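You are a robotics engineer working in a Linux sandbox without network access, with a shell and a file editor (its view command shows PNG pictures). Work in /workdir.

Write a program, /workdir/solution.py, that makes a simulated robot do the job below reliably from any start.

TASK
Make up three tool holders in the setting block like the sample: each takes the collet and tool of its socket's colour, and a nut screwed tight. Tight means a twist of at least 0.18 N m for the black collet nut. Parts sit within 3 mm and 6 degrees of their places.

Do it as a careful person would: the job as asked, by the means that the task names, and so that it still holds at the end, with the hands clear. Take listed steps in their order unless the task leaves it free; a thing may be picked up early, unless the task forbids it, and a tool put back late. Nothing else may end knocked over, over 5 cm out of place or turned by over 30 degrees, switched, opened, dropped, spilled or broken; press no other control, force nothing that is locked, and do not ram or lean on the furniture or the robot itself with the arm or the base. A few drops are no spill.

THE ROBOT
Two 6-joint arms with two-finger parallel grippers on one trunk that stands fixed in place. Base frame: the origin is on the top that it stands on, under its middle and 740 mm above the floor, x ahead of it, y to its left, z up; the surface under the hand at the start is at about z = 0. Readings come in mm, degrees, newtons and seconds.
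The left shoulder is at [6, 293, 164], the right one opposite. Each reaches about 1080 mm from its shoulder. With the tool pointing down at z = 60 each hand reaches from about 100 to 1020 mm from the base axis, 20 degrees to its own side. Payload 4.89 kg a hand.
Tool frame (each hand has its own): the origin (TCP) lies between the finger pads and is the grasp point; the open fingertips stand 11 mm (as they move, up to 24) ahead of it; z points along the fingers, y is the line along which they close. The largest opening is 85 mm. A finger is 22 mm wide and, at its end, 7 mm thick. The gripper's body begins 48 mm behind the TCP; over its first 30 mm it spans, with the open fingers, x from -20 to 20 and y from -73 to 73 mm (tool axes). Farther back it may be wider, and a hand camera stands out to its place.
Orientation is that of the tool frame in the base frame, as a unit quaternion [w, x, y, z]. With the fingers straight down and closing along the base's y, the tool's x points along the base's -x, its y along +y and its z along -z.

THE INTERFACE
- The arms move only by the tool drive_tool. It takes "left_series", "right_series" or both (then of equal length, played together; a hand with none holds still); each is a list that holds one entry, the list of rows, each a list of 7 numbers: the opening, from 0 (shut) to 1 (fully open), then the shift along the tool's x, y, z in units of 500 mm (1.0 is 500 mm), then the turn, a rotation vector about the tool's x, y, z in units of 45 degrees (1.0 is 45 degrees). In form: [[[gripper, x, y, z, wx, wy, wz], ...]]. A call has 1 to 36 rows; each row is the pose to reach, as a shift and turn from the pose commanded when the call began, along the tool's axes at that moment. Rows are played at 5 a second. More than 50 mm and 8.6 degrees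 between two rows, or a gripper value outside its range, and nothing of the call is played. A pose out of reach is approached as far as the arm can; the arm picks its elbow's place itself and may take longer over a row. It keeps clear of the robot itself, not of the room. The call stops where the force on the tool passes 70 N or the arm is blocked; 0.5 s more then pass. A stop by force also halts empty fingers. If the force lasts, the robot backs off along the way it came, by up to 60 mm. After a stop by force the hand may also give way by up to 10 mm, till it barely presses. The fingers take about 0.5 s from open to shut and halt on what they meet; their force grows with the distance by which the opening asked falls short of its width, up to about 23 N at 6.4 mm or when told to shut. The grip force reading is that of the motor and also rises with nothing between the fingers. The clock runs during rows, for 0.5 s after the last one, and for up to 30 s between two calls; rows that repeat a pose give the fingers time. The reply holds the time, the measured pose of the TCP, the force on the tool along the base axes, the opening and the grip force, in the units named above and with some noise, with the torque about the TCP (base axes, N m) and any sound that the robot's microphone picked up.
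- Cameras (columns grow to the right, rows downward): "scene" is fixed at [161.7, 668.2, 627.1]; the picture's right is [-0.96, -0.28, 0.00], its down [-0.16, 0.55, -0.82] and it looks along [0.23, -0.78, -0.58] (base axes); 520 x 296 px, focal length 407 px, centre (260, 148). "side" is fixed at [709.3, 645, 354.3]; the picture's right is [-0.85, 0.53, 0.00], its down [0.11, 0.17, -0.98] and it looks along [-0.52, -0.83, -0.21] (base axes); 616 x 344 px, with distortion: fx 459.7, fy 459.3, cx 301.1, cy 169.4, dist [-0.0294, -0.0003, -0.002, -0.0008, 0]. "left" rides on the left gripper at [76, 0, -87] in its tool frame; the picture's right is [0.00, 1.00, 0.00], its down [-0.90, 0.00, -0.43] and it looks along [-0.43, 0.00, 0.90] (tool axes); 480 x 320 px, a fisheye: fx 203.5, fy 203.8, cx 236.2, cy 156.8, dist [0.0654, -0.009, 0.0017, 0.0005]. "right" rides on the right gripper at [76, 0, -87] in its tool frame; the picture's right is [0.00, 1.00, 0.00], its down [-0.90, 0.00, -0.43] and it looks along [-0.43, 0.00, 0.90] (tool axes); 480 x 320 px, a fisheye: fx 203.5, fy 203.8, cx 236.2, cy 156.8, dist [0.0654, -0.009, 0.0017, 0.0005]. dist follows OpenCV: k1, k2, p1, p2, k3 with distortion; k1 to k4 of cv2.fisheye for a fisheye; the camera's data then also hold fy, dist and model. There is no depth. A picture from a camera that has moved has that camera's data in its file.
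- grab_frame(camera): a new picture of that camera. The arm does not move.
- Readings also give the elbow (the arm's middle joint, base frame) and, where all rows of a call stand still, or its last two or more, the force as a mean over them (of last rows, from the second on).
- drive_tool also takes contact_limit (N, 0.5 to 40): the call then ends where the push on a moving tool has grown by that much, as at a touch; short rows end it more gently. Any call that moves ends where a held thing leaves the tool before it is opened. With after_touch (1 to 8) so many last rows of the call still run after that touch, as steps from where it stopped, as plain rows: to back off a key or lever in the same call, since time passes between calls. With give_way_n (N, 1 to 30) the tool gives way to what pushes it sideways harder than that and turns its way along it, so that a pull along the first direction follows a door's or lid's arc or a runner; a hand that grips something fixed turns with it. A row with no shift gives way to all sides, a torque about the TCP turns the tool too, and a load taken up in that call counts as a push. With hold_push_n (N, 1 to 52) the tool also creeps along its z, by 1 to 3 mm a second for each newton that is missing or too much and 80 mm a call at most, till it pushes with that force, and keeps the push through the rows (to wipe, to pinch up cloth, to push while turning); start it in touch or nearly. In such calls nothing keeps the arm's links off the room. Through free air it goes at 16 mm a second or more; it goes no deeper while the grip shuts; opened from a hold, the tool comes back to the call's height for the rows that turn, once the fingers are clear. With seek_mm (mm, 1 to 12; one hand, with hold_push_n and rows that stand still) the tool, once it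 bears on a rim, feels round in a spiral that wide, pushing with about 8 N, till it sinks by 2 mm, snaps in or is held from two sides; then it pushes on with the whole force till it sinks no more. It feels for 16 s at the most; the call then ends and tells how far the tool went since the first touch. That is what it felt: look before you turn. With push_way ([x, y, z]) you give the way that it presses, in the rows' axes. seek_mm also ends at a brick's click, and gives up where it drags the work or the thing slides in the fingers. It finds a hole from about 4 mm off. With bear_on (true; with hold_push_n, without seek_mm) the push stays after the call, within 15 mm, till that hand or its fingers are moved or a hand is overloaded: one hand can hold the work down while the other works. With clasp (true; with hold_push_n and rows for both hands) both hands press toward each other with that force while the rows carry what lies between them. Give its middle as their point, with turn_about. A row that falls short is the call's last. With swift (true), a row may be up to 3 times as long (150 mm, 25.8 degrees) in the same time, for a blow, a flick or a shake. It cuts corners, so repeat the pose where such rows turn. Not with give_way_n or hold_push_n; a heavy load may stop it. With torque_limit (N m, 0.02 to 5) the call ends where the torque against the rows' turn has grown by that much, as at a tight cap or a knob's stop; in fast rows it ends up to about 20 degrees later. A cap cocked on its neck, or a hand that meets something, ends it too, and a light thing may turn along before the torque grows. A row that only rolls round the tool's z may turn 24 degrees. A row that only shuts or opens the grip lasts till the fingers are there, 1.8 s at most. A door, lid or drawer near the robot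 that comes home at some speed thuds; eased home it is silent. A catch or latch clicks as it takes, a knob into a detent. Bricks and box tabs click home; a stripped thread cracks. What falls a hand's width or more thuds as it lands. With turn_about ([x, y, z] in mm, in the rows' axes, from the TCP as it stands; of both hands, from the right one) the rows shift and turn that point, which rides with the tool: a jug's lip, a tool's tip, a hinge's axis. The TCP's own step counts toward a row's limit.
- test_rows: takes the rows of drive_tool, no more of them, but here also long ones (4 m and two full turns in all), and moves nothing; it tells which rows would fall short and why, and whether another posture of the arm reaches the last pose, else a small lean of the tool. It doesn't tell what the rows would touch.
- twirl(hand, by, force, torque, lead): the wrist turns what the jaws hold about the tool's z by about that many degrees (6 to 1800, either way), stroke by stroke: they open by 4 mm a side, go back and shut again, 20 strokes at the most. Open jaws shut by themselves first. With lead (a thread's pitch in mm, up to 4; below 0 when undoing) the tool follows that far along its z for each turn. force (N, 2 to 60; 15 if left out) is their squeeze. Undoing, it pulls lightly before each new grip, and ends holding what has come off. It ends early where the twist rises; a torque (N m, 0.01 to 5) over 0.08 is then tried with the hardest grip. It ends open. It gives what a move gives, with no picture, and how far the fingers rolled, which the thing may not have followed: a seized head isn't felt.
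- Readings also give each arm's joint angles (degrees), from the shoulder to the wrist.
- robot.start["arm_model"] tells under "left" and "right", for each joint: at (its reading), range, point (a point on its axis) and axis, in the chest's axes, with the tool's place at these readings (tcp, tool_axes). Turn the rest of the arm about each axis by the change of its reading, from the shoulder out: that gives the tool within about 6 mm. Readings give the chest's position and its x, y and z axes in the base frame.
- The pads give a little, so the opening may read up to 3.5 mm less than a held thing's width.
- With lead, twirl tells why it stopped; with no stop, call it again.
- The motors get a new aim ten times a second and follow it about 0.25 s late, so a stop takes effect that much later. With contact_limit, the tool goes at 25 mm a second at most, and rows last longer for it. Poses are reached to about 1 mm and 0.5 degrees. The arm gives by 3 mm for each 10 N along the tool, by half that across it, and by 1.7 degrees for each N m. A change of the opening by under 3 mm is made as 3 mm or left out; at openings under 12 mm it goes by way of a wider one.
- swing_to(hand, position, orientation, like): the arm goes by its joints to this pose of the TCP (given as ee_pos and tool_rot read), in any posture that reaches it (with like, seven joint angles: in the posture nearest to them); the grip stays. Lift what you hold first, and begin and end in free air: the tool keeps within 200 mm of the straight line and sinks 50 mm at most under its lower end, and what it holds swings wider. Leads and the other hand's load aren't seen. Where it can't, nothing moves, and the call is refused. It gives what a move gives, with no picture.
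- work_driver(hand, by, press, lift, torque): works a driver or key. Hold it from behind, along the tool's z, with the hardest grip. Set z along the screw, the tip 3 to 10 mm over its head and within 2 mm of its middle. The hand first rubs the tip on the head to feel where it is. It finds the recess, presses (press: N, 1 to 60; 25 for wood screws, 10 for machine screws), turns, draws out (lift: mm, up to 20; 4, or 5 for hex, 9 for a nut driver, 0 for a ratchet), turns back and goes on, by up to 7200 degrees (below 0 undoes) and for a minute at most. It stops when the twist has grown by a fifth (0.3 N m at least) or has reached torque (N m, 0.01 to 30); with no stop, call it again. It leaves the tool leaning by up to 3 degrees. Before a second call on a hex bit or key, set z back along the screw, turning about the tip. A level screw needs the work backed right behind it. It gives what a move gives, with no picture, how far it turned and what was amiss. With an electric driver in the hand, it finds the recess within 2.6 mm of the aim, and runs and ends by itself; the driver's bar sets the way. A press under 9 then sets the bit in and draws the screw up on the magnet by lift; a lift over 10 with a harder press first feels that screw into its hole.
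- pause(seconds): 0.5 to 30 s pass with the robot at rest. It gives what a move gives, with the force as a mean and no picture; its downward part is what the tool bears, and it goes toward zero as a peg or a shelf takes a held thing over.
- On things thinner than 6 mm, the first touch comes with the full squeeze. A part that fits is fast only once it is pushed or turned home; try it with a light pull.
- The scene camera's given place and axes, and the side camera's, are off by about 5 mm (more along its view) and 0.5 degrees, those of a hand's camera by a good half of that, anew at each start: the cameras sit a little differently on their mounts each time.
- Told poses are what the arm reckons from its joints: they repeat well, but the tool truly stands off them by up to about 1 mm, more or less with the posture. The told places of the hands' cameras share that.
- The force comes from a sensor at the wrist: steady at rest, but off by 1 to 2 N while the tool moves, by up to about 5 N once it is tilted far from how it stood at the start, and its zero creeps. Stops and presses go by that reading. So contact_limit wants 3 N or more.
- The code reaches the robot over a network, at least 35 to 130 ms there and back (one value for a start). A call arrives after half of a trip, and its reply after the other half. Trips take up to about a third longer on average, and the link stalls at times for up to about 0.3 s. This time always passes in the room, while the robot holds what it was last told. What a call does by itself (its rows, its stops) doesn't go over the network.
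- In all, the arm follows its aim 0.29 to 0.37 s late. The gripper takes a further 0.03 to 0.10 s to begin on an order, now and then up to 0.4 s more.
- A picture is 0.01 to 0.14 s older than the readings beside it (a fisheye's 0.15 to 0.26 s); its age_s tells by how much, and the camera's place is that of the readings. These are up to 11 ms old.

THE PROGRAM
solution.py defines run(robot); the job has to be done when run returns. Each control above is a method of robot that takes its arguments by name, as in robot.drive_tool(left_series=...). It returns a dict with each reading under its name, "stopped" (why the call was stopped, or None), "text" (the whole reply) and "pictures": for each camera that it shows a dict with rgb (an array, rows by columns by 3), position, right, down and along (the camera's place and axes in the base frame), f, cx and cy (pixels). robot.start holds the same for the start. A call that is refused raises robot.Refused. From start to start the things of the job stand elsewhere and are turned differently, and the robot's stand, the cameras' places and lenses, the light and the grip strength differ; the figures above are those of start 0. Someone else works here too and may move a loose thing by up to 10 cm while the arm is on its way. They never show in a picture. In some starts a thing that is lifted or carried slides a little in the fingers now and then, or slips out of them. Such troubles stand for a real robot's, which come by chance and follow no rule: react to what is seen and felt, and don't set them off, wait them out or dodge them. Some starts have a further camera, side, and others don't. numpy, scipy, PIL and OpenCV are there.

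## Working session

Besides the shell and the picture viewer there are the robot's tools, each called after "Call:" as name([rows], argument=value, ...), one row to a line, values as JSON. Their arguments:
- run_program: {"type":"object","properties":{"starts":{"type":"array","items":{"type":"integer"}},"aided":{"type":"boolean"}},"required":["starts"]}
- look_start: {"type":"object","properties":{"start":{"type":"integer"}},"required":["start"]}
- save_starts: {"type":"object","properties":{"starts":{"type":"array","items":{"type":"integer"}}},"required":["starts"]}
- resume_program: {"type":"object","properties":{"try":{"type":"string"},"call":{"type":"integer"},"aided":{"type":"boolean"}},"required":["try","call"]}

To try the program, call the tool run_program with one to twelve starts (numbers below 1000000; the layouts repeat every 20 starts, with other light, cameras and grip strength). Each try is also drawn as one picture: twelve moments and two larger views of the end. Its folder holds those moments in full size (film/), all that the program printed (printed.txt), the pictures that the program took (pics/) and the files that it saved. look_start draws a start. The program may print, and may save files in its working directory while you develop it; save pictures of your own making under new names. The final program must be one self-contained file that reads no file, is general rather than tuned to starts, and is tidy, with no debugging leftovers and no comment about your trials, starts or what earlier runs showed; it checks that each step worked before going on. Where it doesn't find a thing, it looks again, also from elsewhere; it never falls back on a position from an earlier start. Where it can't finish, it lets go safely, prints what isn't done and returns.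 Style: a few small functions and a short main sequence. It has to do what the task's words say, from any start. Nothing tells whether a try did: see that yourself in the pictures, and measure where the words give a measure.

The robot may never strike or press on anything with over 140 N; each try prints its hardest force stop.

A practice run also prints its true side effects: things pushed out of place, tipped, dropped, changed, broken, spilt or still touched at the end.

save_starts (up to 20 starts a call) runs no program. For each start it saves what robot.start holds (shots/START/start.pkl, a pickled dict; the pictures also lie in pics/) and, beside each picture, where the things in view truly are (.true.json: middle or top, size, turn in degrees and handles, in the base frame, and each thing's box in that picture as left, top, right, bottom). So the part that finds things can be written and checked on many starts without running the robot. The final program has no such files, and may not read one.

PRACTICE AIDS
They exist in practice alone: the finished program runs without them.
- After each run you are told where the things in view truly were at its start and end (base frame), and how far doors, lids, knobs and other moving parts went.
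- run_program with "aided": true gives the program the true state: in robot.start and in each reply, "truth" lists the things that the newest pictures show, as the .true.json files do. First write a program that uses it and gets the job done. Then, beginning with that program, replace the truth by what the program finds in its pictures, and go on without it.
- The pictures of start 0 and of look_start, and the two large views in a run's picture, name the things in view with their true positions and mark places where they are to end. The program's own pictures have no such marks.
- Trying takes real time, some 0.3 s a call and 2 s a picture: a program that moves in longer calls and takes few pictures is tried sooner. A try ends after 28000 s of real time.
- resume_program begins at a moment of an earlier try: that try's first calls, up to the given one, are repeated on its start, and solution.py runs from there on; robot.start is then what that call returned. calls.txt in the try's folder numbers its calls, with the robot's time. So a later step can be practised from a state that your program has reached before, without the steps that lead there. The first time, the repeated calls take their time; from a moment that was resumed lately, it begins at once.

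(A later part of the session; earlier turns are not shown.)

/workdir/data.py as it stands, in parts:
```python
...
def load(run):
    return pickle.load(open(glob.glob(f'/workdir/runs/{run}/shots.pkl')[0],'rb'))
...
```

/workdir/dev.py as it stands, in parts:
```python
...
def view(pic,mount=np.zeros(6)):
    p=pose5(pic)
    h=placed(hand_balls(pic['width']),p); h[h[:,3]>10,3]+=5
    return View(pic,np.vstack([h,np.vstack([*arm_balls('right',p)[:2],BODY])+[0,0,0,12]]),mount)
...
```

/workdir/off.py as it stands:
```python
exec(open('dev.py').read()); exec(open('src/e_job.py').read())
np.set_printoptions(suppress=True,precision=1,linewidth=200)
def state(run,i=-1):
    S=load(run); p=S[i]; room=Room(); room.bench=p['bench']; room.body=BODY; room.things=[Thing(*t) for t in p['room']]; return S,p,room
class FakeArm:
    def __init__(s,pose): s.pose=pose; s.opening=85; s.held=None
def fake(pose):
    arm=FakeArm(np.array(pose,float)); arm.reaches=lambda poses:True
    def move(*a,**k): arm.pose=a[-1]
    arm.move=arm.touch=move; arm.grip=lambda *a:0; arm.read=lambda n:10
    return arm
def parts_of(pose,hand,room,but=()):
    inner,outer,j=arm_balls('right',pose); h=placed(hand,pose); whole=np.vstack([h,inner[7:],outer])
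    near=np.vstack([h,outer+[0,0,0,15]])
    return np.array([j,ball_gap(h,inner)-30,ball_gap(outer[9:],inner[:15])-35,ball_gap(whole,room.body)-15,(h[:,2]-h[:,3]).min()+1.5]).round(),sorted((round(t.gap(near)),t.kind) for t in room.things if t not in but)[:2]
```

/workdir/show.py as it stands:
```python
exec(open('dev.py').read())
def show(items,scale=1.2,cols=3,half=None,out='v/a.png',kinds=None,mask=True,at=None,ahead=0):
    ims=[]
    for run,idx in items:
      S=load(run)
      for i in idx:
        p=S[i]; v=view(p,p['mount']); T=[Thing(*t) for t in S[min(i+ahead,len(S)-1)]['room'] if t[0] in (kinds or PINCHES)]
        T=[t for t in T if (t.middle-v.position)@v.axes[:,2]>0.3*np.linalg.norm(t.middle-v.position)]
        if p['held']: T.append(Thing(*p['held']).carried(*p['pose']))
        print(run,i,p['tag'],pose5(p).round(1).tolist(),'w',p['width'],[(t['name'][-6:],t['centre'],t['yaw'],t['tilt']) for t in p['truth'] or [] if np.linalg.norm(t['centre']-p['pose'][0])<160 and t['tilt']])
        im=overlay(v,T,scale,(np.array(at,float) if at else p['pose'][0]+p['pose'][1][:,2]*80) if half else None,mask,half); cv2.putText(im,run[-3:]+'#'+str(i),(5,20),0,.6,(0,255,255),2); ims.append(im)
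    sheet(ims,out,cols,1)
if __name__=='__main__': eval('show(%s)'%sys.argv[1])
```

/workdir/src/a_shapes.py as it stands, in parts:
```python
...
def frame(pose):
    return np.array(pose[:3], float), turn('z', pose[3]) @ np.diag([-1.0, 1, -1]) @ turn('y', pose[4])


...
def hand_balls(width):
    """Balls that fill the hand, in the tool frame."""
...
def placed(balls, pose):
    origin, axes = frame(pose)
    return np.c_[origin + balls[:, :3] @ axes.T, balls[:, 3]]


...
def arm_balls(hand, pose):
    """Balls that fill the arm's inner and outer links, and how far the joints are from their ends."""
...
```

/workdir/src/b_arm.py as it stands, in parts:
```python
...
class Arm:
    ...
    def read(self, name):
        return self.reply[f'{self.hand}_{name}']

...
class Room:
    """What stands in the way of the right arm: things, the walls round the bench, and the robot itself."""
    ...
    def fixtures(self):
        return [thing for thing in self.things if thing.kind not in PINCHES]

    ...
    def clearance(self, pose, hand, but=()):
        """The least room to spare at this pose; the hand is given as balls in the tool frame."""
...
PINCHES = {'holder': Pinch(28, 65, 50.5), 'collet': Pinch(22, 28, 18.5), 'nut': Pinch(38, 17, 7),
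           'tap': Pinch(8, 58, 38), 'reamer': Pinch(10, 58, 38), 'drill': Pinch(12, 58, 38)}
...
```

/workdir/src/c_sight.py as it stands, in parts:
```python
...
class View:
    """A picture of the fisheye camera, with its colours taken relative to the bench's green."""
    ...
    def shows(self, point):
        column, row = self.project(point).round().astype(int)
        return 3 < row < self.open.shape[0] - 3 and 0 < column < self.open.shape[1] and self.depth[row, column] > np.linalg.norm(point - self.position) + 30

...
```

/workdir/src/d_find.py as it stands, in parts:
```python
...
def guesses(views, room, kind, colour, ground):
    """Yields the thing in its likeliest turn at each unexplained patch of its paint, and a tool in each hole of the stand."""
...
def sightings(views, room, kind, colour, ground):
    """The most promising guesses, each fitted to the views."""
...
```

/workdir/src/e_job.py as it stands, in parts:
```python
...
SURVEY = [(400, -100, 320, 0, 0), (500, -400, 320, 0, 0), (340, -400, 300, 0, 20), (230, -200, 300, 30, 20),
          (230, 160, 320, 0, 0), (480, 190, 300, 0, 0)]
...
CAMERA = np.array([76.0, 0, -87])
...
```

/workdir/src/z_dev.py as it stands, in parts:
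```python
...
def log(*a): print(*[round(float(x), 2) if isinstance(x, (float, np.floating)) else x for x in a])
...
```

```bash
cd /workdir; cut -c1-190 runs/023_start289/log.txt | grep -v "refit" | tail -42
```

```text
   SET DOWN at [200.9 149.6 93.5 -240.4 30.0]
STOCK #124 3 views, real 1 gone [] missing []
     new nut [207.2 141.0 22.0] lean 180 hd 180 0.54
PICK nut [206.9 141.0 23.0] lean 180 hd 180 [211.6 141.0 30.7 0.0 15.0] MOVING [9.7 5.0 0.0 15.0 0.0] open 54.4 t 1092.2 real 15
   STOP the force on the tool changed by as much at [199.8 150.9 30.9 0.4 15.3] aim [200.0 150.0 27.1 0.0 15.0] F [0.4 -0.6 1.6] w 36.7 t 1107.8 call 810
   SET DOWN at [199.8 150.9 90.9 0.4 15.3]
STOCK #132 3 views, real 1 gone [] missing []
     new nut [195.3 150.9 21.6] lean 180 hd 180 0.54
PICK nut [195.0 150.9 23.0] lean 180 hd 180 [195.0 150.9 31.3 0.0 0.0] MOVING [9.7 5.0 0.0 0.0 0.0] open 54.4 t 1156.6 real 10
   STOP the force on the tool changed by as much at [200.3 150.4 31.3 -0.0 0.1] aim [200.0 150.0 27.3 0.0 0.0] F [-0.9 -0.4 0.4] w 36.4 t 1171.7 call 855
   SET DOWN at [200.3 150.4 91.3 -0.0 0.1]
STOCK #140 3 views, real 1 gone [] missing []
     new nut [200.2 150.6 21.7] lean 180 hd 180 0.52
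PICK nut [199.9 150.8 23.0] lean 180 hd 180 [195.2 150.8 34.4 0.0 -15.0] MOVING [6.0 5.0 0.0 -15.0 0.0] open 54.4 t 1219.8 real 10
   STOP the force on the tool changed by as much at [200.6 150.3 34.2 0.1 -15.2] aim [200.0 150.0 30.1 0.0 -15.0] F [-1.6 -0.5 0.3] w 36.4 t 1235.1 call 900
   SET DOWN at [200.6 150.3 94.2 0.1 -15.2]
STOCK #148 3 views, real 1 gone [] missing []
     new nut [205.7 150.8 21.9] lean 180 hd 180 0.54
PICK nut [205.3 150.6 23.0] lean 180 hd 180 [205.3 150.6 35.0 0.0 0.0] MOVING [6.0 5.0 0.0 0.0 0.0] open 54.4 t 1282.4 real 10
   STOP the force on the tool changed by as much at [200.3 150.0 34.9 -0.3 0.3] aim [200.0 150.0 31.0 0.0 0.0] F [0.1 -0.2 0.3] w 36.4 t 1297.9 call 945
   SET DOWN at [200.3 150.0 94.9 -0.3 0.3]
STOCK #156 3 views, real 1 gone [] missing []
     new nut [200.3 150.7 21.8] lean 180 hd 180 0.53
PICK nut [200.0 150.5 23.0] lean 180 hd 180 [209.0 150.5 32.6 0.0 30.0] MOVING [6.0 5.0 0.0 30.0 0.0] open 54.4 t 1344.9 real 10
   STOP the force on the tool changed by as much at [199.7 149.7 32.5 -240.1 29.8] aim [200.0 150.0 28.3 -240.0 30.0] F [0.0 0.4 1.9] w 36.4 t 1363.5 call 992
   SET DOWN at [199.7 149.7 92.5 -240.1 29.8]
STOCK #164 3 views, real 1 gone [] missing []
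     new nut [205.8 141.5 21.7] lean 180 hd 180 0.54
PICK nut [205.5 141.6 23.0] lean 180 hd 180 [200.8 141.6 34.4 0.0 -15.0] MOVING [6.0 5.0 0.0 -15.0 0.0] open 54.4 t 1406.8 real 9
   STOP the force on the tool changed by as much at [200.7 150.3 34.2 0.3 -15.1] aim [200.0 150.0 30.4 0.0 -15.0] F [-0.8 -0.6 1.2] w 36.4 t 1421.8 call 1037
   SET DOWN at [200.7 150.3 94.2 0.3 -15.1]
STOCK #172 3 views, real 1 gone [] missing []
     new nut [205.3 150.4 21.5] lean 180 hd 180 0.54
PICK nut [205.0 150.6 23.0] lean 180 hd 180 [214.0 150.6 28.9 0.0 30.0] MOVING [9.7 5.0 0.0 30.0 0.0] open 54.4 t 1467.5 real 10
   STOP the force on the tool changed by as much at [199.9 150.0 28.9 -240.5 30.2] aim [200.0 150.0 24.8 -240.0 30.0] F [-0.9 1.0 1.9] w 36.4 t 1485.4 call 1088
   SET DOWN at [199.9 150.0 88.9 -240.5 30.2]
STOCK #180 3 views, real 1 gone [] missing []
     new nut [206.1 140.9 21.6] lean 180 hd 180 0.54
PICK nut [206.0 141.2 23.0] lean 180 hd 180 [201.3 141.2 34.4 0.0 -15.0] MOVING [6.0 5.0 0.0 -15.0 0.0] open 54.4 t 1527.5 real 6
   STOP the force on the tool changed by as much at [200.2 149.8 34.1 0.0 -15.1] aim [200.0 150.0 30.1 0.0 -15.0] F [-1.1 -0.4 0.7] w 36.4 t 1542.8 call 1133
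   SET DOWN at [200.2 149.8 94.1 0.0 -15.1]
Not done, as the nut could not be fitted. Still to fit or tighten: nut
```

```bash
cd /workdir; cut -c1-190 runs/023_start299/log.txt | tail -32
```

```text
     new nut [449.9 -99.4 21.6] lean 180 hd 180 0.52
   refit #126 nut [449.9 -99.4 23.0] lean 180 hd 180 m 0.5  [err [0.9 0.6 -0.5] true tilt 180 yaw -35.0] real 0
PICK nut [449.9 -99.4 23.0] lean 180 hd 180 [449.9 -99.4 27.5 255.0 0.0] MOVING [11.5 7.0 255.0 0.0 0.0] open 54.32 t 1136.7 real 13
   refit #127 nut [449.9 -99.3 23.0] lean 180 hd 180 m 0.49  [err [0.9 0.7 -0.5] true tilt 180 yaw -35.0] real 0
   refit #128 nut [450.0 -99.3 23.0] lean 180 hd 180 m 0.49  [err [1.0 0.7 -0.5] true tilt 180 yaw -35.0] real 0
   STOP the force on the tool changed by as much at [450.2 -99.7 27.5 0.2 0.1] aim [450.0 -100.0 23.7 0.0 0.0] F [0.3 -1.0 -0.5] w 36.8 t 1154.0 call 839
   SET DOWN at [450.2 -99.7 87.5 0.2 0.1]
STOCK #131 3 views, real 1 gone [] missing []
     new nut [452.3 -99.2 21.6] lean 180 hd 180 0.53
   refit #134 nut [451.9 -99.0 23.0] lean 180 hd 180 m 0.48  real 0
PICK nut [451.9 -99.0 23.0] lean 180 hd 180 [447.2 -99.0 34.4 0.0 -15.0] MOVING [6.0 5.0 0.0 -15.0 0.0] open 54.4 t 1202.2 real 9
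   refit #135 nut [452.1 -99.0 23.0] lean 180 hd 180 m 0.57  real 0
   refit #136 nut [451.9 -98.9 23.0] lean 180 hd 180 m 0.5  real 0
   STOP the force on the tool changed by as much at [450.4 -99.8 33.8 -59.9 -14.9] aim [450.0 -100.0 30.0 -60.0 -15.0] F [0.7 -0.8 -0.5] w 36.3 t 1218.6 call 886
   SET DOWN at [450.4 -99.8 93.8 -59.9 -14.9]
STOCK #139 3 views, real 1 gone [] missing []
     new nut [453.3 -102.6 21.8] lean 180 hd 180 0.52
   refit #142 nut [453.5 -102.7 23.0] lean 180 hd 180 m 0.52  real 0
PICK nut [453.5 -102.7 23.0] lean 180 hd 180 [453.5 -102.7 31.3 0.0 0.0] MOVING [9.7 5.0 0.0 0.0 0.0] open 54.4 t 1267.8 real 11
   refit #143 nut [453.3 -102.6 23.0] lean 180 hd 180 m 0.53  real 0
   refit #144 nut [453.5 -102.5 23.0] lean 180 hd 180 m 0.53  real 0
   STOP the force on the tool changed by as much at [450.5 -99.6 30.8 -0.2 0.0] aim [450.0 -100.0 27.1 0.0 0.0] F [0.3 -0.5 -0.1] w 36.3 t 1282.3 call 943
   SET DOWN at [450.5 -99.6 90.8 -0.2 0.0]
STOCK #147 3 views, real 1 gone [] missing []
     new nut [449.9 -99.2 21.9] lean 180 hd 180 0.52
   refit #150 nut [449.9 -98.9 23.0] lean 180 hd 180 m 0.51  [err [0.9 1.1 -0.5] true tilt 180 yaw 14.0] real 0
PICK nut [449.9 -98.9 23.0] lean 180 hd 180 [445.3 -98.9 34.4 0.0 -15.0] MOVING [6.0 5.0 0.0 -15.0 0.0] open 54.4 t 1330.4 real 11
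   refit #151 nut [449.8 -99.1 23.0] lean 180 hd 180 m 0.56  [err [0.8 0.9 -0.5] true tilt 180 yaw 14.0] real 0
   refit #152 nut [449.6 -98.9 23.0] lean 180 hd 180 m 0.49  [err [0.6 1.1 -0.5] true tilt 180 yaw 14.0] real 0
   STOP the force on the tool changed by as much at [449.9 -99.7 34.2 -60.0 -15.0] aim [450.0 -100.0 30.2 -60.0 -15.0] F [0.8 -0.4 -0.3] w 36.3 t 1346.9 call 991
   SET DOWN at [449.9 -99.7 94.2 -60.0 -15.0]
Not done, as the nut could not be fitted. Still to fit or tighten: nut, red drill, nut
```

```bash
cd /workdir; cut -c1-170 runs/023_start289/log.txt | grep -A14 "DROP nut \[156" | head -50; echo; cut -c1-170 runs/023_start289/log.txt | grep -A12 "DROP nut \[107"; echo ======; cut -c1-170 runs/023_start292/log.txt | grep -v refit | grep -A22 "DROP nut"
```

```text
DROP nut [156.4 84.6 90.0 -240.0 -30.7]
Trying again: dropped on purpose
STOCK #103 3 views, real 1 gone [] missing []
     new nut [82.1 181.0 17.7] lean 90 hd -35 0.61
PICK nut [558.8 106.9 0.9] lean 0 hd 0 [558.8 106.9 30.9 255.0 0.0] fits open 54.32 t 895.4 real 4
   refit #104 nut [559.3 106.6 0.0] lean 0 hd 0 m 0.63  [err [1.3 0.6 -0.5] true tilt 0 yaw -131.0] real 0
   refit #105 nut [559.3 106.8 0.0] lean 0 hd 0 m 0.45  [err [1.3 0.8 -0.5] true tilt 0 yaw -131.0] real 0
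   insert nut [300.9 -29.2 107.8 255.0 0.0] call 652
   STOP the force on the tool changed by as much at [300.3 -29.3 108.1 -105.0 0.0] aim [300.9 -29.2 107.8 -105.0 0.0] F [-0.5 0.0 0.8] w 37.6 t 916.5 call 655
      in True [-0.6 -0.1 0.3 -360.0 0.0]
PICK drill/red [378.2 -287.4 3.2] lean 0 hd 0 [378.2 -287.4 65.6 210.0 0.0] fits open 29.97 t 924.2 real 4
   refit #107 drill/red [378.7 -287.5 4.0] lean 0 hd 0 m 0.45  [err [1.7 0.5 -0.5] true tilt 0 yaw -99.0] real 0
   refit #108 drill/red [378.4 -287.1 4.0] lean 0 hd 0 m 0.4  [err [1.4 0.9 -0.5] true tilt 0 yaw -99.0] real 0
   insert drill [300.7 43.1 123.1 255.0 0.0] call 673
      in True [-0.8 -0.3 0.0 -360.0 0.0]

DROP nut [107.5 163.0 92.0 -35.4 24.4]
Trying again: dropped on purpose
STOCK #116 3 views, real 1 gone [] missing []
     new nut [129.3 149.7 21.9] lean 180 hd 180 0.51
   refit #119 nut [129.0 149.9 23.0] lean 180 hd 180 m 0.52  [err [0.0 0.9 -0.5] true tilt 180 yaw 70.0] real 0
PICK nut [129.0 149.9 23.0] lean 180 hd 180 [138.1 149.9 32.6 0.0 30.0] MOVING [6.0 5.0 0.0 30.0 0.0] open 54.4 t 1025.2 real 11
   refit #120 nut [129.3 149.9 23.0] lean 180 hd 180 m 0.39  [err [0.3 0.9 -0.5] true tilt 180 yaw 70.0] real 0
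   refit #121 nut [129.1 149.9 23.0] lean 180 hd 180 m 0.39  [err [0.1 0.9 -0.5] true tilt 180 yaw 70.0] real 0
   STOP the force on the tool changed by as much at [200.9 149.6 33.5 -240.4 30.0] aim [200.0 150.0 29.4 -240.0 30.0] F [-0.7 0.4 2.0] w 36.7 t 1044.9 call 761
   SET DOWN at [200.9 149.6 93.5 -240.4 30.0]
STOCK #124 3 views, real 1 gone [] missing []
     new nut [207.2 141.0 22.0] lean 180 hd 180 0.54
   refit #127 nut [206.9 141.0 23.0] lean 180 hd 180 m 0.52  [err [0.9 1.0 -0.5] true tilt 180 yaw -169.0] real 0
======
DROP nut [195.9 -74.4 90.0 -75.0 -10.2]
Trying again: dropped on purpose
STOCK #116 3 views, real 1 gone [] missing []
     new nut [225.2 -156.4 21.8] lean 180 hd 180 0.48
PICK nut [224.8 -156.0 23.0] lean 180 hd 180 [224.8 -156.0 31.3 0.0 0.0] MOVING [9.7 5.0 0.0 0.0 0.0] open 54.4 t 914.7 real 10
   STOP the force on the tool changed by as much at [200.6 0.4 31.0 -0.5 0.2] aim [200.0 0.0 27.4 0.0 0.0] F [-0.1 0.5 0.6] w 36.9 t 930.6 call 760
   SET DOWN at [200.6 0.4 91.0 -0.5 0.2]
STOCK #124 3 views, real 1 gone [] missing []
     new nut [200.3 -0.4 21.5] lean 180 hd 180 0.5
PICK nut [199.8 -0.2 23.0] lean 180 hd 180 [204.5 -0.2 30.7 0.0 15.0] MOVING [9.7 5.0 0.0 15.0 0.0] open 54.4 t 979.5 real 13
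   STOP the held thing left the tool; the comman at [192.8 -11.9 90.6 22.0 15.1] aim [200.0 -0.0 90.3 120.0 15.0] F [-0.3 0.5 -0.3] w 0.0 t 990.3 call 808
Trying again: the held thing left the tool
STOCK #132 3 views, real 1 gone [] missing []
     new nut [194.6 -2.3 21.1] lean 180 hd 180 0.47
PICK nut [194.2 -2.0 23.0] lean 180 hd 180 [203.2 -2.0 32.6 0.0 30.0] MOVING [6.0 5.0 0.0 30.0 0.0] open 54.4 t 1036.0 real 14
   STOP the force on the tool changed by as much at [200.2 0.3 32.6 -239.9 29.8] aim [200.0 0.0 28.6 -240.0 30.0] F [-1.0 0.2 0.6] w 36.9 t 1053.6 call 855
   SET DOWN at [200.2 0.3 92.6 -239.9 29.8]
STOCK #140 3 views, real 1 gone [] missing []
     new nut [205.9 -9.0 21.7] lean 180 hd 180 0.48
PICK nut [205.7 -8.7 23.0] lean 180 hd 180 [205.7 -8.7 35.0 0.0 0.0] MOVING [6.0 5.0 0.0 0.0 0.0] open 54.4 t 1097.6 real 9
   STOP the force on the tool changed by as much at [200.7 0.0 34.7 0.2 0.1] aim [200.0 0.0 31.1 0.0 0.0] F [-0.5 0.9 0.9] w 36.9 t 1112.1 call 900
   SET DOWN at [200.7 0.0 94.7 0.2 0.1]
STOCK #148 3 views, real 1 gone [] missing []
```

```bash
cd /workdir; cut -c1-190 runs/023_start298/log.txt | grep -A52 "DROP collet \[266" 
```

```text
DROP collet [266.6 -16.1 167.7 -73.7 -27.1]
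Trying again: dropped on purpose
   inspect #81 False collet/red [298.8 -8.8 58.8] lean 0 hd -90 m -0.5 
STOCK #81 3 views, real 8 gone [] missing [('collet', 'red')]
STOCK #87 9 views, real 7 gone [] missing []
     new collet/red [645.9 420.6 11.5] lean 83 hd -75 0.37
   refit #89 collet/red [657.2 399.8 8.1] lean 83 hd 114 m 0.33  real 0
PICK collet/red [657.2 399.8 8.1] lean 83 hd 114 [648.6 413.7 25.2 383.6 -45.0] MOVING [16.5 20.0 270.0 -45.0 0.0] open 52.45 t 757.5 real 6
   refit #90 collet/red [658.7 400.1 8.1] lean 83 hd 117 m 0.23  real 0
   refit #91 collet/red [658.6 400.1 8.1] lean 83 hd 117 m 0.2  real 0
   STOP the force on the tool changed by as much at [627.3 402.5 50.6 27.0 -45.3] aim [649.2 413.5 25.2 27.0 -45.0] F [-0.2 1.6 -0.3] w 52.8 t 763.3 call 534
Trying again: the fingers met something on the way to the collet
STOCK #94 3 views, real 1 gone [] missing [('collet', 'red')]
STOCK #100 9 views, real 4 gone [] missing []
     new collet/red [651.3 411.9 37.1] lean 180 hd 180 0.28
   refit #102 collet/red [648.8 418.4 8.1] lean 83 hd 106 m 0.27  real 0
PICK collet/red [648.8 418.4 8.1] lean 83 hd 106 [641.1 432.2 25.5 435.9 -45.0] MOVING [16.5 20.0 330.0 -45.0 0.0] open 47.27 t 831.2 real 6
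   refit #103 collet/red [657.1 424.8 8.1] lean 83 hd 120 m 0.23  real 0
PICK collet/red [657.1 424.8 8.1] lean 83 hd 120 [646.4 437.2 25.3 435.0 -45.0] MOVING [16.5 20.0 315.0 -45.0 0.0] open 51.36 t 836.1 real 5
   refit #104 collet/red [657.6 425.3 8.1] lean 83 hd 119 m 0.25  real 0
   refit #105 collet/red [666.9 424.2 8.1] lean 83 hd 148 m 0.27  real 0
PICK collet/red [666.9 424.2 8.1] lean 83 hd 148 [652.0 430.9 25.2 418.0 -45.0] MOVING [16.5 20.0 270.0 -45.0 0.0] open 52.45 t 843.3 real 7
   refit #106 collet/red [665.3 436.9 8.1] lean 83 hd 179 m 0.26  real 0
PICK collet/red [665.3 436.9 8.1] lean 83 hd 179 [646.8 436.1 25.1 404.1 -45.0] MOVING [16.5 20.0 225.0 -45.0 0.0] open 53.92 t 847.5 real 4
   refit #107 collet/red [664.7 435.9 8.1] lean 83 hd 177 m 0.22  real 0
   refit #108 collet/red [666.1 423.9 8.1] lean 83 hd 174 m 0.25  real 0
Trying again: the collet does not keep still
   refit #110 collet/red [667.6 426.7 8.1] lean 83 hd 171 m 0.29  real 1
PICK collet/red [667.6 426.7 8.1] lean 83 hd 171 [651.2 427.0 25.2 261.0 45.0] MOVING [16.5 20.0 90.0 45.0 0.0] open 52.45 t 873.0 real 9
   refit #111 collet/red [667.3 428.3 8.1] lean 83 hd 174 m 0.34  real 0
   refit #112 collet/red [666.9 430.9 8.1] lean 83 hd 179 m 0.21  real 0
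   STOP the force on the tool changed by as much at [648.4 409.0 43.8 -93.1 45.2] aim [650.6 428.8 25.2 -90.7 45.0] F [0.8 1.9 -1.3] w 52.5 t 879.1 call 620
Trying again: the fingers met something on the way to the collet
STOCK #113 1 views, real 0 gone [] missing [('collet', 'red')]
STOCK #119 7 views, real 3 gone [] missing []
     new collet/red [673.0 432.3 7.9] lean 83 hd 149 0.35
PICK collet/red [673.0 432.3 7.9] lean 83 hd 149 [657.9 438.6 25.2 419.4 -45.0] MOVING [16.5 20.0 270.0 -45.0 0.0] open 52.4 t 919.6 real 9
   refit #120 collet/red [670.5 438.6 8.1] lean 83 hd 163 m 0.29  real 0
PICK collet/red [670.5 438.6 8.1] lean 83 hd 163 [651.6 432.3 25.2 433.1 -45.0] MOVING [16.5 7.0 270.0 -45.0 0.0] open 52.46 t 923.7 real 4
   refit #121 collet/red [667.9 442.8 8.1] lean 83 hd 171 m 0.28  real 0
PICK collet/red [667.9 442.8 8.1] lean 83 hd 171 [644.3 436.8 25.0 411.1 -45.0] MOVING [16.5 7.0 240.0 -45.0 0.0] open 55.21 t 928.5 real 6
   refit #122 collet/red [667.4 444.6 8.1] lean 83 hd -174 m 0.33  real 0
PICK collet/red [667.4 444.6 8.1] lean 83 hd -174 [649.2 441.6 25.1 51.2 -45.0] MOVING [16.5 20.0 225.0 -45.0 0.0] open 53.92 t 932.7 real 5
   refit #123 collet/red [667.0 443.9 8.1] lean 83 hd -173 m 0.33  real 0
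   refit #124 collet/red [667.1 443.7 8.1] lean 83 hd -174 m 0.3  real 0
   STOP the force on the tool changed by as much at [635.8 425.1 46.1 51.0 -44.8] aim [648.9 440.9 25.1 50.5 -45.0] F [0.7 1.4 -1.0] w 55.2 t 938.6 call 680
Trying again: the fingers met something on the way to the collet
STOCK #126 2 views, real 1 gone [] missing []
     new collet/red [669.1 438.3 10.8] lean 83 hd 171 0.31
PICK collet/red [669.1 438.3 10.8] lean 83 hd 171 [643.3 434.7 27.8 396.4 -45.0] MOVING [16.5 7.0 225.0 -45.0 0.0] open 53.76 t 959.6 real 8
   refit #127 collet/red [671.2 437.7 8.1] lean 83 hd 172 m 0.32  real 0
   refit #128 collet/red [671.6 439.1 8.1] lean 83 hd 174 m 0.28  real 0
   STOP the force on the tool changed by as much at [628.9 421.3 47.1 38.5 -45.1] aim [646.0 434.2 25.1 39.2 -45.0] F [0.6 1.7 -1.3] w 54.5 t 965.3 call 700
```

```bash
cd /workdir; for d in runs/023_*; do echo -n "$d "; grep "^FIX" $d/log.txt | grep -o "'can[^']*'\|'rack[^']*'\|'sample[^']*'\|'stand[^']*'" | tr '\n' ' ' | sed 's/lean 0//g'; echo; done; python show.py "[('023_start298',[79,80,81,82,85,86,87,88])],scale=1.0,cols=3,kinds=list(SHAPES)" | cut -c1-200
```

```text
runs/023_start280 'stand [230.8 -464.8 -1.2]  hd 73' 'rack [372.7 132.7 -0.6]  hd 74' 'sample [566.3 -182.4 0.0]  hd -180' 
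runs/023_start282 'stand [346.2 -410.4 -0.5]  hd 87' 'rack [328.9 138.3 -0.8]  hd 90' 'sample [563.6 -131.8 0.9]  hd -179' 
runs/023_start286 'stand [341.3 -280.1 -0.8]  hd 90' 'rack [331.4 239.2 -0.5]  hd 90' 'sample [566.3 -30.8 -1.2]  hd -178' 
runs/023_start287 'stand [303.0 -378.0 -1.2]  hd 108' 'rack [329.9 138.8 -0.8]  hd 90' 'sample [565.4 -130.5 -0.5]  hd 180' 
runs/023_start289 'stand [353.8 -283.3 -1.0]  hd 81' 'rack [330.5 240.1 -0.3]  hd 90' 'sample [567.3 -29.0 1.5]  hd -179' 
runs/023_start291 'stand [313.8 -473.6 -1.1]  hd 102' 'rack [329.6 90.4 0.9]  hd 90' 'sample [566.9 -178.6 0.9]  hd -180' 
runs/023_start292 'stand [235.6 -400.2 -0.6]  hd 120' 'rack [330.8 139.3 -0.1]  hd 90' 'sample [568.2 -130.6 -0.7]  hd -179' 
runs/023_start293 'stand [288.8 -428.6 -0.6]  hd 75' 'rack [329.7 139.8 -0.4]  hd 90' 'sample [568.7 -130.6 -0.9]  hd -180' 
runs/023_start295 'stand [238.9 -286.3 -0.6]  hd 61' 'rack [330.6 237.8 -0.6]  hd 90' 'sample [567.2 -32.5 -3.0]  hd -179' 
runs/023_start296 'stand [247.4 -318.9 -1.1]  hd 122' 'rack [230.2 188.2 0.7]  hd 90' 'sample [472.8 -80.3 0.5]  hd -2' 'can [558.7 417.0 -0.4]  hd 0' 
runs/023_start298 'stand [408.7 -349.8 -0.5]  hd 89' 'rack [329.3 188.5 -1.2]  hd 90' 'sample [563.5 -81.4 0.8]  hd -179' 
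runs/023_start299 'stand [239.9 -404.1 -0.7]  hd 98' 'rack [330.6 140.6 -0.4]  hd 90' 'sample [567.6 -129.4 -0.9]  hd -180' 
023_start298 79 look_from [372.4, 4.2, 161.8, -267.4, -0.2] w 84.8 []
023_start298 80 look_from [233.3, -48.5, 161.8, 43.4, -0.1] w 84.8 []
023_start298 81 look_from [249.1, 26.9, 162.4, -67.2, -0.3] w 84.8 []
023_start298 82 look_from [399.1, -101.7, 319.9, -0.3, -0.5] w 84.8 []
023_start298 85 look_from [230.4, -200.2, 299.6, 29.8, 20.1] w 84.8 []
023_start298 86 look_from [230.2, 160.6, 321.7, -0.1, 0.3] w 84.8 []
023_start298 87 look_from [480.1, 189.6, 300.5, -0.0, -0.2] w 84.8 []
023_start298 88 look_from [571.2, 274.3, 103.9, -215.7, -0.0] w 84.8 []
```

View /workdir/v/a.png

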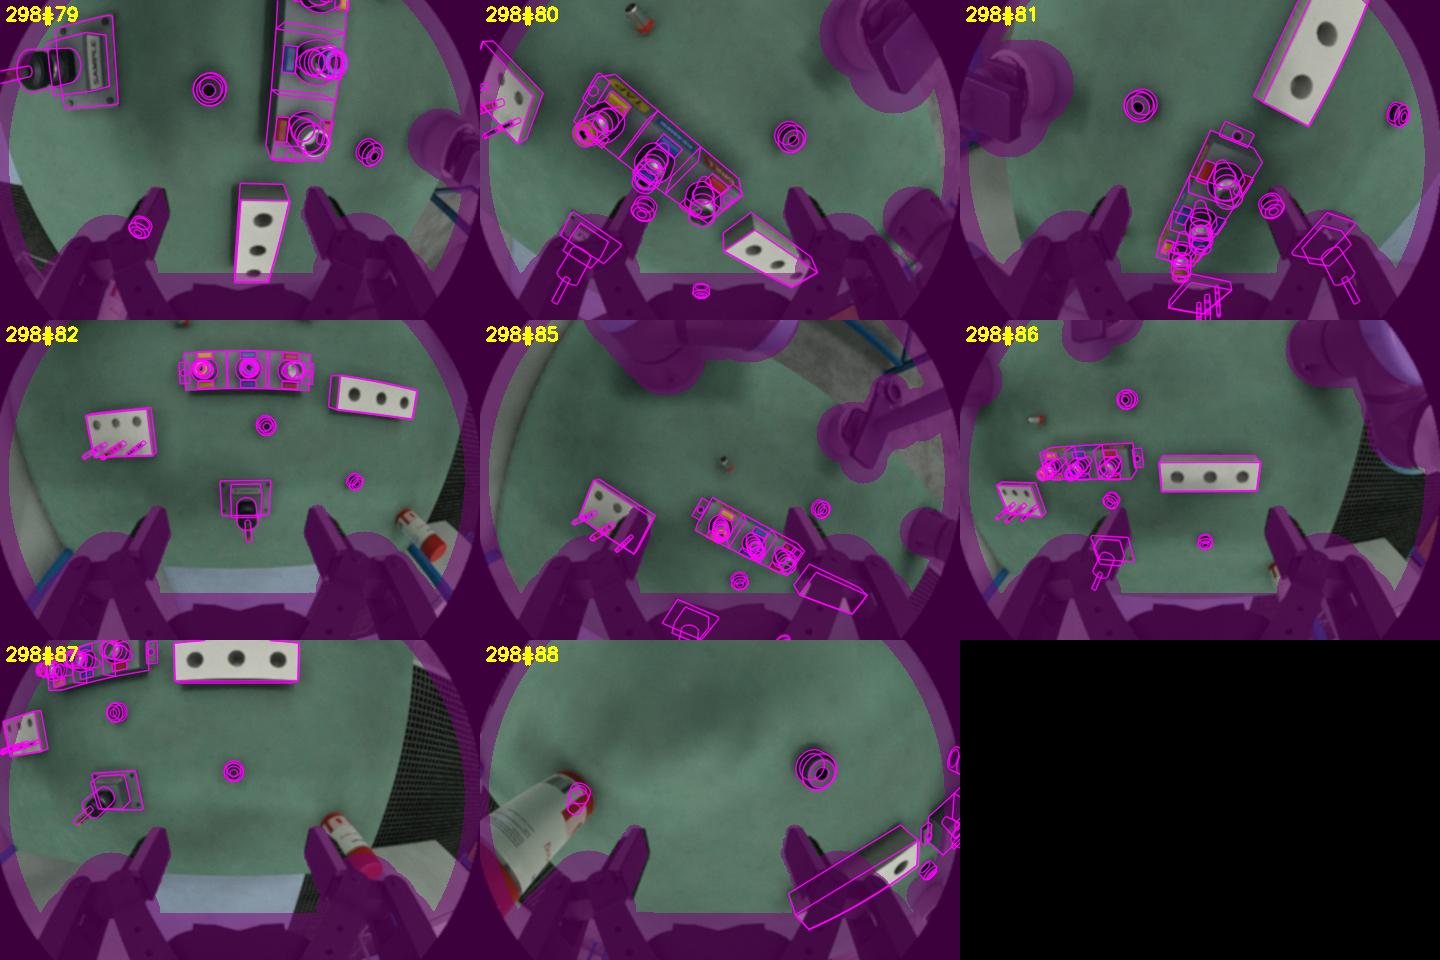

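```bash
cd /workdir; for d in runs/023_*; do grep "^FIX" $d/log.txt | cut -c1-90; done; cat > q31.py <<'E'
exec(open('off.py').read())
for run in sorted(glob.glob('runs/023_*')+glob.glob('runs/019_*')):
    run=run[5:]
    S=load(run); n=[i for i,p in enumerate(S) if p['room'] and any(t[0] in PINCHES for t in p['room'])][0]
    _,p,room=state(run,n); mount=p['mount']; room.things=[t for t in room.fixtures() if t.kind!='can']; V=[view(q,mount) for q in S[:n]]; t0=time.time()
    true=[t['centre'] for q in S for t in q['truth'] or [] if 'oil can' in t['name']][:1]
    room.bench=room.bench+[[-30],[30]]
    G=sorted(guesses(V,room,'can',None,0),key=lambda f:-f.gain)[:2]
    print(run,true,[(f.thing.foot[:2].round().tolist(),round(f.match,2)) for f in G],[(f.thing.foot[:2].round().tolist(),round(f.match,2)) for f in sightings(V,room,'can',None,0)], true and [i for i,v in enumerate(V) if v.shows(np.r_[true[0][:2],155])],flush=True)
E
python q31.py
```

```text
FIX 12 [1.3 0.6 -2.2 0.3 -0.0 0.1] [-38.8 -822.3 822.4 464.9] ['socket/red [300.0 -108.2 0
FIX 11 [0.4 1.4 1.2 -0.0 0.3 -0.4] [-44.2 -779.6 817.8 513.3] ['socket/red [299.0 -59.1 0.
FIX 11 [-1.0 0.0 -2.5 -0.1 0.1 0.3] [-41.0 -674.8 819.5 614.9] ['socket/yellow [301.3 -102
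FIX 11 [1.2 0.1 2.4 0.1 0.1 0.1] [-41.3 -780.6 823.5 516.1] ['socket/red [299.3 -59.1 0.0]
FIX 11 [-0.8 2.9 4.3 -0.1 0.1 0.0] [-47.3 -679.9 819.7 622.3] ['socket/yellow [301.1 -101.
FIX 11 [3.9 0.9 -0.7 0.0 0.1 -0.2] [-40.2 -826.8 820.8 463.7] ['socket/red [299.7 -107.9 0
FIX 11 [1.5 1.0 1.7 0.1 -0.1 -0.2] [-42.5 -776.1 823.8 520.7] ['socket/red [300.3 -58.7 0.
FIX 11 [-0.3 0.9 2.7 0.1 -0.2 0.1] [-45.2 -774.2 824.1 524.9] ['socket/red [299.4 -58.3 0.
FIX 11 [-0.0 1.3 -2.7 0.1 -0.0 -0.2] [-40.2 -674.7 821.5 615.5] ['socket/yellow [300.6 -10
FIX 11 [2.3 -0.6 4.2 0.1 0.2 0.1] [-140.9 -733.6 728.2 565.8] ['socket/yellow [200.2 -152.
FIX 11 [0.0 0.2 2.2 -0.2 0.1 0.1] [-45.8 -729.1 819.4 567.6] ['socket/red [298.8 -8.8 0.0]
FIX 11 [-0.3 -1.3 2.3 -0.1 0.1 0.3] [-42.9 -778.1 824.1 520.2] ['socket/red [300.2 -57.6 0
019_start220 [[660.0, 320.0, 81.0]] [([665.0, 300.0], np.float64(0.02)), ([568.0, 61.0], np.float64(-0.73))] [([658.0, 319.0], np.float64(0.44))] [0]
019_start221 [[560.0, 570.0, 81.0]] [([493.0, 418.0], np.float64(-0.6)), ([468.0, 324.0], np.float64(-0.7))] [] [5]
019_start223 [[660.0, 370.0, 81.0]] [([614.0, 366.0], np.float64(-0.33)), ([527.0, 391.0], np.float64(-0.56))] [] [0]
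019_start224 [[610.0, 320.0, 81.0]] [([587.0, 334.0], np.float64(-0.11)), ([640.0, 298.0], np.float64(-0.3))] [] [0]
019_start225 [[660.0, 370.0, 81.0]] [([551.0, 302.0], np.float64(-0.66)), ([534.0, 199.0], np.float64(-0.74))] [] [0]
019_start228 [[660.0, 320.0, 81.0]] [([568.0, 56.0], np.float64(-0.73)), ([553.0, 265.0], np.float64(-0.61))] [] [0, 5]
019_start229 [[660.0, 470.0, 81.0]] [([636.0, 461.0], np.float64(0.06)), ([646.0, 445.0], np.float64(0.05))] [([654.0, 465.0], np.float64(0.37)), ([655.0, 464.0], np.float64(0.37))] [0]
019_start230 [[660.0, 370.0, 81.0]] [([609.0, 361.0], np.float64(-0.37)), ([550.0, 298.0], np.float64(-0.64))] [] [0]
019_start233 [[660.0, 370.0, 81.0]] [([611.0, 365.0], np.float64(-0.32)), ([550.0, 298.0], np.float64(-0.63))] [] [0]
019_start234 [[610.0, 370.0, 81.0]] [([603.0, 360.0], np.float64(0.4)), ([586.0, 364.0], np.float64(0.07))] [([609.0, 367.0], np.float64(0.54)), ([609.0, 366.0], np.float64(0.53))] [0, 5]
019_start236 [[560.0, 420.0, 81.0]] [([558.0, 419.0], np.float64(0.39)), ([554.0, 405.0], np.float64(0.2))] [([559.0, 419.0], np.float64(0.42)), ([559.0, 419.0], np.float64(0.42))] [0, 5]
019_start237 [[660.0, 420.0, 81.0]] [([612.0, 400.0], np.float64(-0.24)), ([552.0, 328.0], np.float64(-0.59))] [] [0]
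023_start280 [[660.0, 320.0, 81.0]] [([584.0, 273.0], np.float64(-0.48)), ([553.0, 267.0], np.float64(-0.63))] [] [0]
023_start282 [[660.0, 370.0, 81.0]] [([610.0, 358.0], np.float64(-0.36)), ([551.0, 296.0], np.float64(-0.64))] [] [0]
023_start286 [[660.0, 470.0, 81.0]] [([636.0, 473.0], np.float64(0.0)), ([556.0, 358.0], np.float64(-0.61))] [([658.0, 465.0], np.float64(0.4))] [0]
023_start287 [[660.0, 370.0, 81.0]] [([612.0, 359.0], np.float64(-0.34)), ([551.0, 297.0], np.float64(-0.62))] [] [0]
023_start289 [[660.0, 470.0, 81.0]] [([625.0, 471.0], np.float64(-0.15)), ([556.0, 358.0], np.float64(-0.6))] [] [0]
023_start291 [[660.0, 320.0, 81.0]] [([553.0, 268.0], np.float64(-0.63)), ([241.0, -148.0], np.float64(-0.52))] [] [0]
023_start292 [[660.0, 370.0, 81.0]] [([611.0, 359.0], np.float64(-0.38)), ([552.0, 297.0], np.float64(-0.65))] [] [0]
023_start293 [[660.0, 370.0, 81.0]] [([613.0, 366.0], np.float64(-0.35)), ([553.0, 297.0], np.float64(-0.61))] [] [0]
023_start295 [[660.0, 470.0, 81.0]] [([633.0, 471.0], np.float64(-0.01)), ([555.0, 358.0], np.float64(-0.6))] [([657.0, 466.0], np.float64(0.42))] [0]
023_start296 [[560.0, 420.0, 81.0]] [([557.0, 418.0], np.float64(0.37)), ([553.0, 401.0], np.float64(0.18))] [([558.0, 417.0], np.float64(0.38)), ([559.0, 417.0], np.float64(0.39))] [0, 5]
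023_start298 [[660.0, 420.0, 81.0]] [([614.0, 395.0], np.float64(-0.23)), ([571.0, 95.0], np.float64(-0.79))] [] [0]
023_start299 [[660.0, 370.0, 81.0]] [([613.0, 363.0], np.float64(-0.32)), ([552.0, 298.0], np.float64(-0.62))] [] [0]
```

```bash
cd /workdir; cat > q32.py <<'E'
import glob,re,sys
kind=sys.argv[1]
for f in sorted(glob.glob('runs/0[12]*/log.txt')):
    L=open(f).read().split('\n')
    for i,l in enumerate(L):
        m=re.match(r'PICK (%s\S*) \[.*?\] lean (\d+) hd \S+ \[(.*?)\] fits'%kind,l)
        if m and int(m[2])>20:
            out=[]
            for k in L[i+1:i+14]:
                if k.startswith(('PICK','STOCK')): break
                if 'insert' in k: out.append('ins z%.0f t%.0f'%tuple(float(x) for x in re.search(r'\[(.*?)\]',k)[1].split()[2::2]))
                elif 'STOP' in k: out.append(('sank ' if 'sank' in k else 'LEFT' if 'left the' in k else 'touch ')+re.search(r'at \[(.*?)\]',k)[1].split()[2])
                elif k.startswith(('Trying','DROP','      in','   SET')): out.append(k.strip()[:34])
            if out and not any('DROP' in o for o in out): print(f[5:-8],m[1],m[2],'tilt',m[3].split()[-1],out)
E
python q32.py holder; python q32.py collet;  python q32.py nut; python q32.py "(?:tap|ream|dri)"
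```

```text
023_start280 holder 91 tilt 46.2 ['ins z84 t-45', 'touch 89.1', 'sank 88.9', 'in False [-1.6 -0.5 4.9 2.3 -0.0]']
023_start280 holder 67 tilt -21.9 ['ins z84 t44', 'touch 88.6', 'sank 83.7', 'in True [0.5 -0.4 -0.7 -3.3 0.7]']
023_start287 holder 90 tilt 45.2 ['ins z84 t-46', 'touch 119.3', 'touch 116.0', 'Trying again: the holder does not ', 'SET DOWN at [200.0 0.0 131.3 -60.0']
023_start287 holder 91 tilt 39.3 ['ins z83 t-52', 'touch 121.4', 'sank 115.1', 'touch 114.9', 'sank 108.5', 'Trying again: the holder does not ', 'SET DOWN at [200.0 0.0 129.8 -60.0']
023_start287 holder 91 tilt 39.4 ['LEFT146.0', 'Trying again: the held thing left ']
023_start289 holder 73 tilt 27.9 ['ins z84 t-45', 'touch 87.2', 'in True [0.3 0.9 -1.2 -359.6 -0.3]']
023_start289 holder 67 tilt 22.1 ['ins z85 t-44', 'touch 117.4', 'sank 92.3', 'in False [1.7 -2.6 7.5 -359.7 0.8]']
023_start291 holder 67 tilt 22.5 ['ins z84 t-44', 'touch 90.8', 'sank 90.3', 'in False [-0.8 1.6 5.8 0.4 -0.3]']
023_start291 holder 69 tilt -23.6 ['ins z84 t44', 'touch 87.6', 'sank 83.2', 'in True [-0.6 -0.2 -0.9 -1.9 0.2]']
023_start292 holder 68 tilt -15.7 ['ins z83 t52', 'touch 114.5', 'sank 88.5', 'in False [0.1 2.4 5.7 -2.5 -1.1]']
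023_start292 holder 68 tilt -29.6 ['ins z86 t38', 'in True [0.4 0.2 0.0 0.0 0.0]']
023_start293 holder 92 tilt -39.9 ['ins z83 t51', 'touch 88.5', 'sank 82.9', 'in True [1.0 -0.4 -0.5 -1.6 0.9]']
023_start296 holder 68 tilt -29.8 ['ins z85 t38', 'touch 87.4', 'sank 83.0', 'in True [-0.7 1.3 -1.7 0.1 -0.2]']
023_start298 holder 89 tilt 43.8 ['ins z84 t-45', 'touch 90.3', 'in False [-1.7 -1.1 5.8 3.9 -1.5]']
023_start298 holder 91 tilt -46.4 ['ins z84 t46', 'touch 91.2', 'sank 91.5', 'in False [-1.3 -0.5 7.4 0.4 -0.8]']
023_start299 holder 91 tilt -38.5 ['ins z83 t51', 'touch 121.0', 'touch 119.0', 'Trying again: the holder does not ', 'touch 72.2', 'SET DOWN at [199.7 51.1 132.2 -0.1']
023_start299 holder 91 tilt 39.2 ['ins z84 t-51', 'touch 122.4', 'sank 115.8', 'touch 115.8', 'sank 90.5', 'in False [-5.0 1.3 7.0 1.1 -1.3]']
023_start280 collet/yellow 83 tilt 31.0 ['ins z103 t-52', 'touch 103.7', 'in True [-0.2 0.7 0.8 -360.1 -0.1]']
023_start289 collet/blue 83 tilt -31.0 ['ins z102 t52', 'touch 106.0', 'sank 102.5', 'in True [1.0 -5.7 0.2 -358.6 1.0]']
023_start291 collet/yellow 83 tilt 31.0 ['ins z102 t-52', 'touch 105.5', 'sank 101.4', 'in True [-3.0 1.2 -1.1 -360.4 -1.1']
023_start292 collet/yellow 83 tilt -31.0 ['ins z103 t52', 'in True [-0.6 -1.5 0.0 -360.0 0.0]']
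023_start292 collet/red 83 tilt 31.0 ['ins z103 t-52', 'touch 103.3', 'in True [-1.0 -0.0 0.0 -0.1 -0.1]']
023_start293 collet/yellow 83 tilt -38.0 ['ins z105 t45', 'in True [0.0 0.0 0.0 -360.0 0.0]']
023_start295 collet/blue 83 tilt 38.0 ['ins z109 t-45', 'in True [0.0 0.0 0.0 0.0 0.0]']
023_start296 collet/yellow 83 tilt 31.0 ['ins z102 t-52', 'touch 105.4', 'sank 102.6', 'in True [-1.3 1.3 0.3 -362.1 -0.2]', 'Trying again: there is no clear gr', 'Trying again: there is no clear gr']
023_start298 collet/yellow 83 tilt -31.0 ['ins z102 t52', 'in True [-0.5 -0.3 0.0 -360.0 0.0]']
023_start280 nut 90 tilt 38.0 ['ins z104 t-52', 'touch 104.6', 'in True [-0.2 -0.1 1.0 0.4 -0.5]']
023_start291 nut 90 tilt 45.0 ['ins z108 t-45', 'touch 109.3', 'in True [0.6 -0.5 1.0 -359.5 -0.4]']
023_start293 nut 90 tilt -38.0 ['ins z107 t52', 'in True [0.0 0.0 0.0 0.0 0.0]']
023_start295 nut 90 tilt 38.0 ['ins z108 t-52', 'touch 112.4', 'sank 108.3', 'in True [-1.9 0.3 0.8 2.9 -1.4]']
023_start295 nut 90 tilt -45.0 ['ins z108 t45', 'in True [-0.4 0.5 0.0 -360.0 0.0]']
023_start296 nut 90 tilt 52.0 ['LEFT161.5', 'Trying again: the held thing left ']
023_start296 nut 90 tilt 45.0 ['ins z108 t-45', 'touch 116.5', 'in False [-3.6 5.4 3.9 -357.0 -1.5']
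023_start282 reamer/blue 90 tilt 45.0 ['ins z124 t-45', 'in True [0.7 0.5 0.0 -360.0 0.0]']
023_start282 drill/red 90 tilt 45.0 ['touch 28.4', 'ins z126 t-45', 'in True [1.0 0.5 0.0 0.0 0.0]']
023_start289 reamer/blue 90 tilt 45.0 ['ins z124 t-45', 'in True [1.2 0.7 0.0 0.0 0.0]']
023_start291 drill/red 90 tilt 45.0 ['ins z124 t-45', 'in True [-0.1 1.0 0.0 0.0 -0.0]']
023_start293 tap/yellow 90 tilt -45.0 ['ins z124 t45', 'in True [0.3 0.7 0.0 -360.0 0.0]']
023_start296 drill/red 90 tilt 45.0 ['ins z124 t-45', 'in True [0.3 -0.7 0.0 0.0 0.0]']
```

```bash
cd /workdir; cat > q33.py <<'E'
exec(open('off.py').read())
import types
S=load('023_start298'); p0=S[82]
def fakeview(pose):
    pose=np.array(pose,float); o,a=frame(pose); q=dict(p0)
    q['position']=o+a@CAMERA; q['right']=a@[0,1,0]; q['down']=a@[-.9,0,-.43]; q['along']=a@[-.43,0,.9]
    links=np.vstack([*arm_balls('right',pose)[:2],BODY])+[0,0,0,12]; hand=placed(hand_balls(85),pose); hand[hand[:,3]>10,3]+=5
    return View(q,np.vstack([hand,links]),np.zeros(6))
room=Room(); room.bench=np.array([[-40,-680],[820,600.]]); room.body=BODY
cans=[(660,320),(660,370),(660,420),(660,470),(560,420),(560,570),(610,320),(610,370),(600,500)]
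for pose in [(480,190,300,0,0),(480,190,300,30,0),(480,190,300,45,-15),(450,220,300,60,-20),(400,250,300,45,-25),(500,100,300,60,-25),(520,200,300,0,-20),(480,190,300,0,-20),(480,250,300,-30,0),(480,250,300,-60,0),(400,300,300,-30,0),(400,300,300,0,0),(500,250,320,20,-25),(450,280,320,30,-30)]:
    v=fakeview(pose)
    print(pose,round(room.clearance(np.array(pose,float),hand_balls(85))),[sum(bool(v.shows(np.array([x+dx,y+dy,155.]))) for dx,dy in ((0,0),(30,0),(-30,0),(0,30),(0,-30))) for x,y in cans])
for pose in SURVEY:
    v=fakeview(pose)
    print(pose,[sum(bool(v.shows(np.array([x+dx,y+dy,155.]))) for dx,dy in ((0,0),(30,0),(-30,0),(0,30),(0,-30))) for x,y in cans])
E
python q33.py; python - <<'E'
import json,glob
print(sorted({(tuple(t['middle'][:2]) if 'middle' in t else tuple(t.get('centre',t.get('top'))[:2])) for f in glob.glob('/workdir/shots/*/pics/*scene.true.json') for t in (lambda j: j if isinstance(j,list) else j.get('things'))(json.load(open(f))) if 'oil can' in t['name']}))
E
```

```text
(480, 190, 300, 0, 0) 77 [2, 0, 0, 2, 5, 5, 2, 3, 5]
(480, 190, 300, 30, 0) 77 [5, 5, 3, 0, 0, 0, 5, 5, 0]
(480, 190, 300, 45, -15) 145 [5, 5, 5, 5, 4, 0, 5, 5, 4]
(450, 220, 300, 60, -20) 161 [3, 4, 5, 5, 5, 5, 5, 5, 5]
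(400, 250, 300, 45, -25) 161 [3, 5, 5, 5, 5, 5, 5, 5, 5]
(500, 100, 300, 60, -25) 150 [5, 5, 5, 5, 5, 4, 5, 5, 5]
(520, 200, 300, 0, -20) 106 [5, 5, 5, 5, 5, 5, 5, 5, 5]
(480, 190, 300, 0, -20) 125 [3, 4, 5, 5, 5, 5, 5, 5, 5]
(480, 250, 300, -30, 0) 33 [3, 5, 5, 5, 5, 4, 5, 5, 5]
(480, 250, 300, -60, 0) 33 [5, 5, 5, 5, 5, 0, 5, 5, 4]
(400, 300, 300, -30, 0) 28 [1, 0, 0, 4, 5, 5, 2, 1, 5]
(400, 300, 300, 0, 0) 28 [4, 5, 4, 1, 2, 2, 5, 5, 0]
(500, 250, 320, 20, -25) 107 [5, 5, 5, 5, 5, 5, 5, 5, 5]
(450, 280, 320, 30, -30) 132 [5, 5, 5, 5, 5, 5, 5, 5, 5]
(400, -100, 320, 0, 0) [3, 5, 5, 5, 5, 0, 5, 5, 2]
(500, -400, 320, 0, 0) [0, 0, 0, 0, 0, 0, 0, 0, 0]
(340, -400, 300, 0, 20) [0, 0, 0, 0, 0, 0, 0, 0, 0]
(230, -200, 300, 30, 20) [0, 0, 0, 0, 0, 0, 0, 0, 0]
(230, 160, 320, 0, 0) [0, 0, 0, 0, 0, 0, 0, 0, 0]
(480, 190, 300, 0, 0) [2, 0, 0, 2, 5, 5, 2, 3, 5]
[(560.0, 420.0), (560.0, 570.0), (610.0, 320.0), (610.0, 370.0), (660.0, 320.0), (660.0, 370.0), (660.0, 420.0), (660.0, 470.0)]
```

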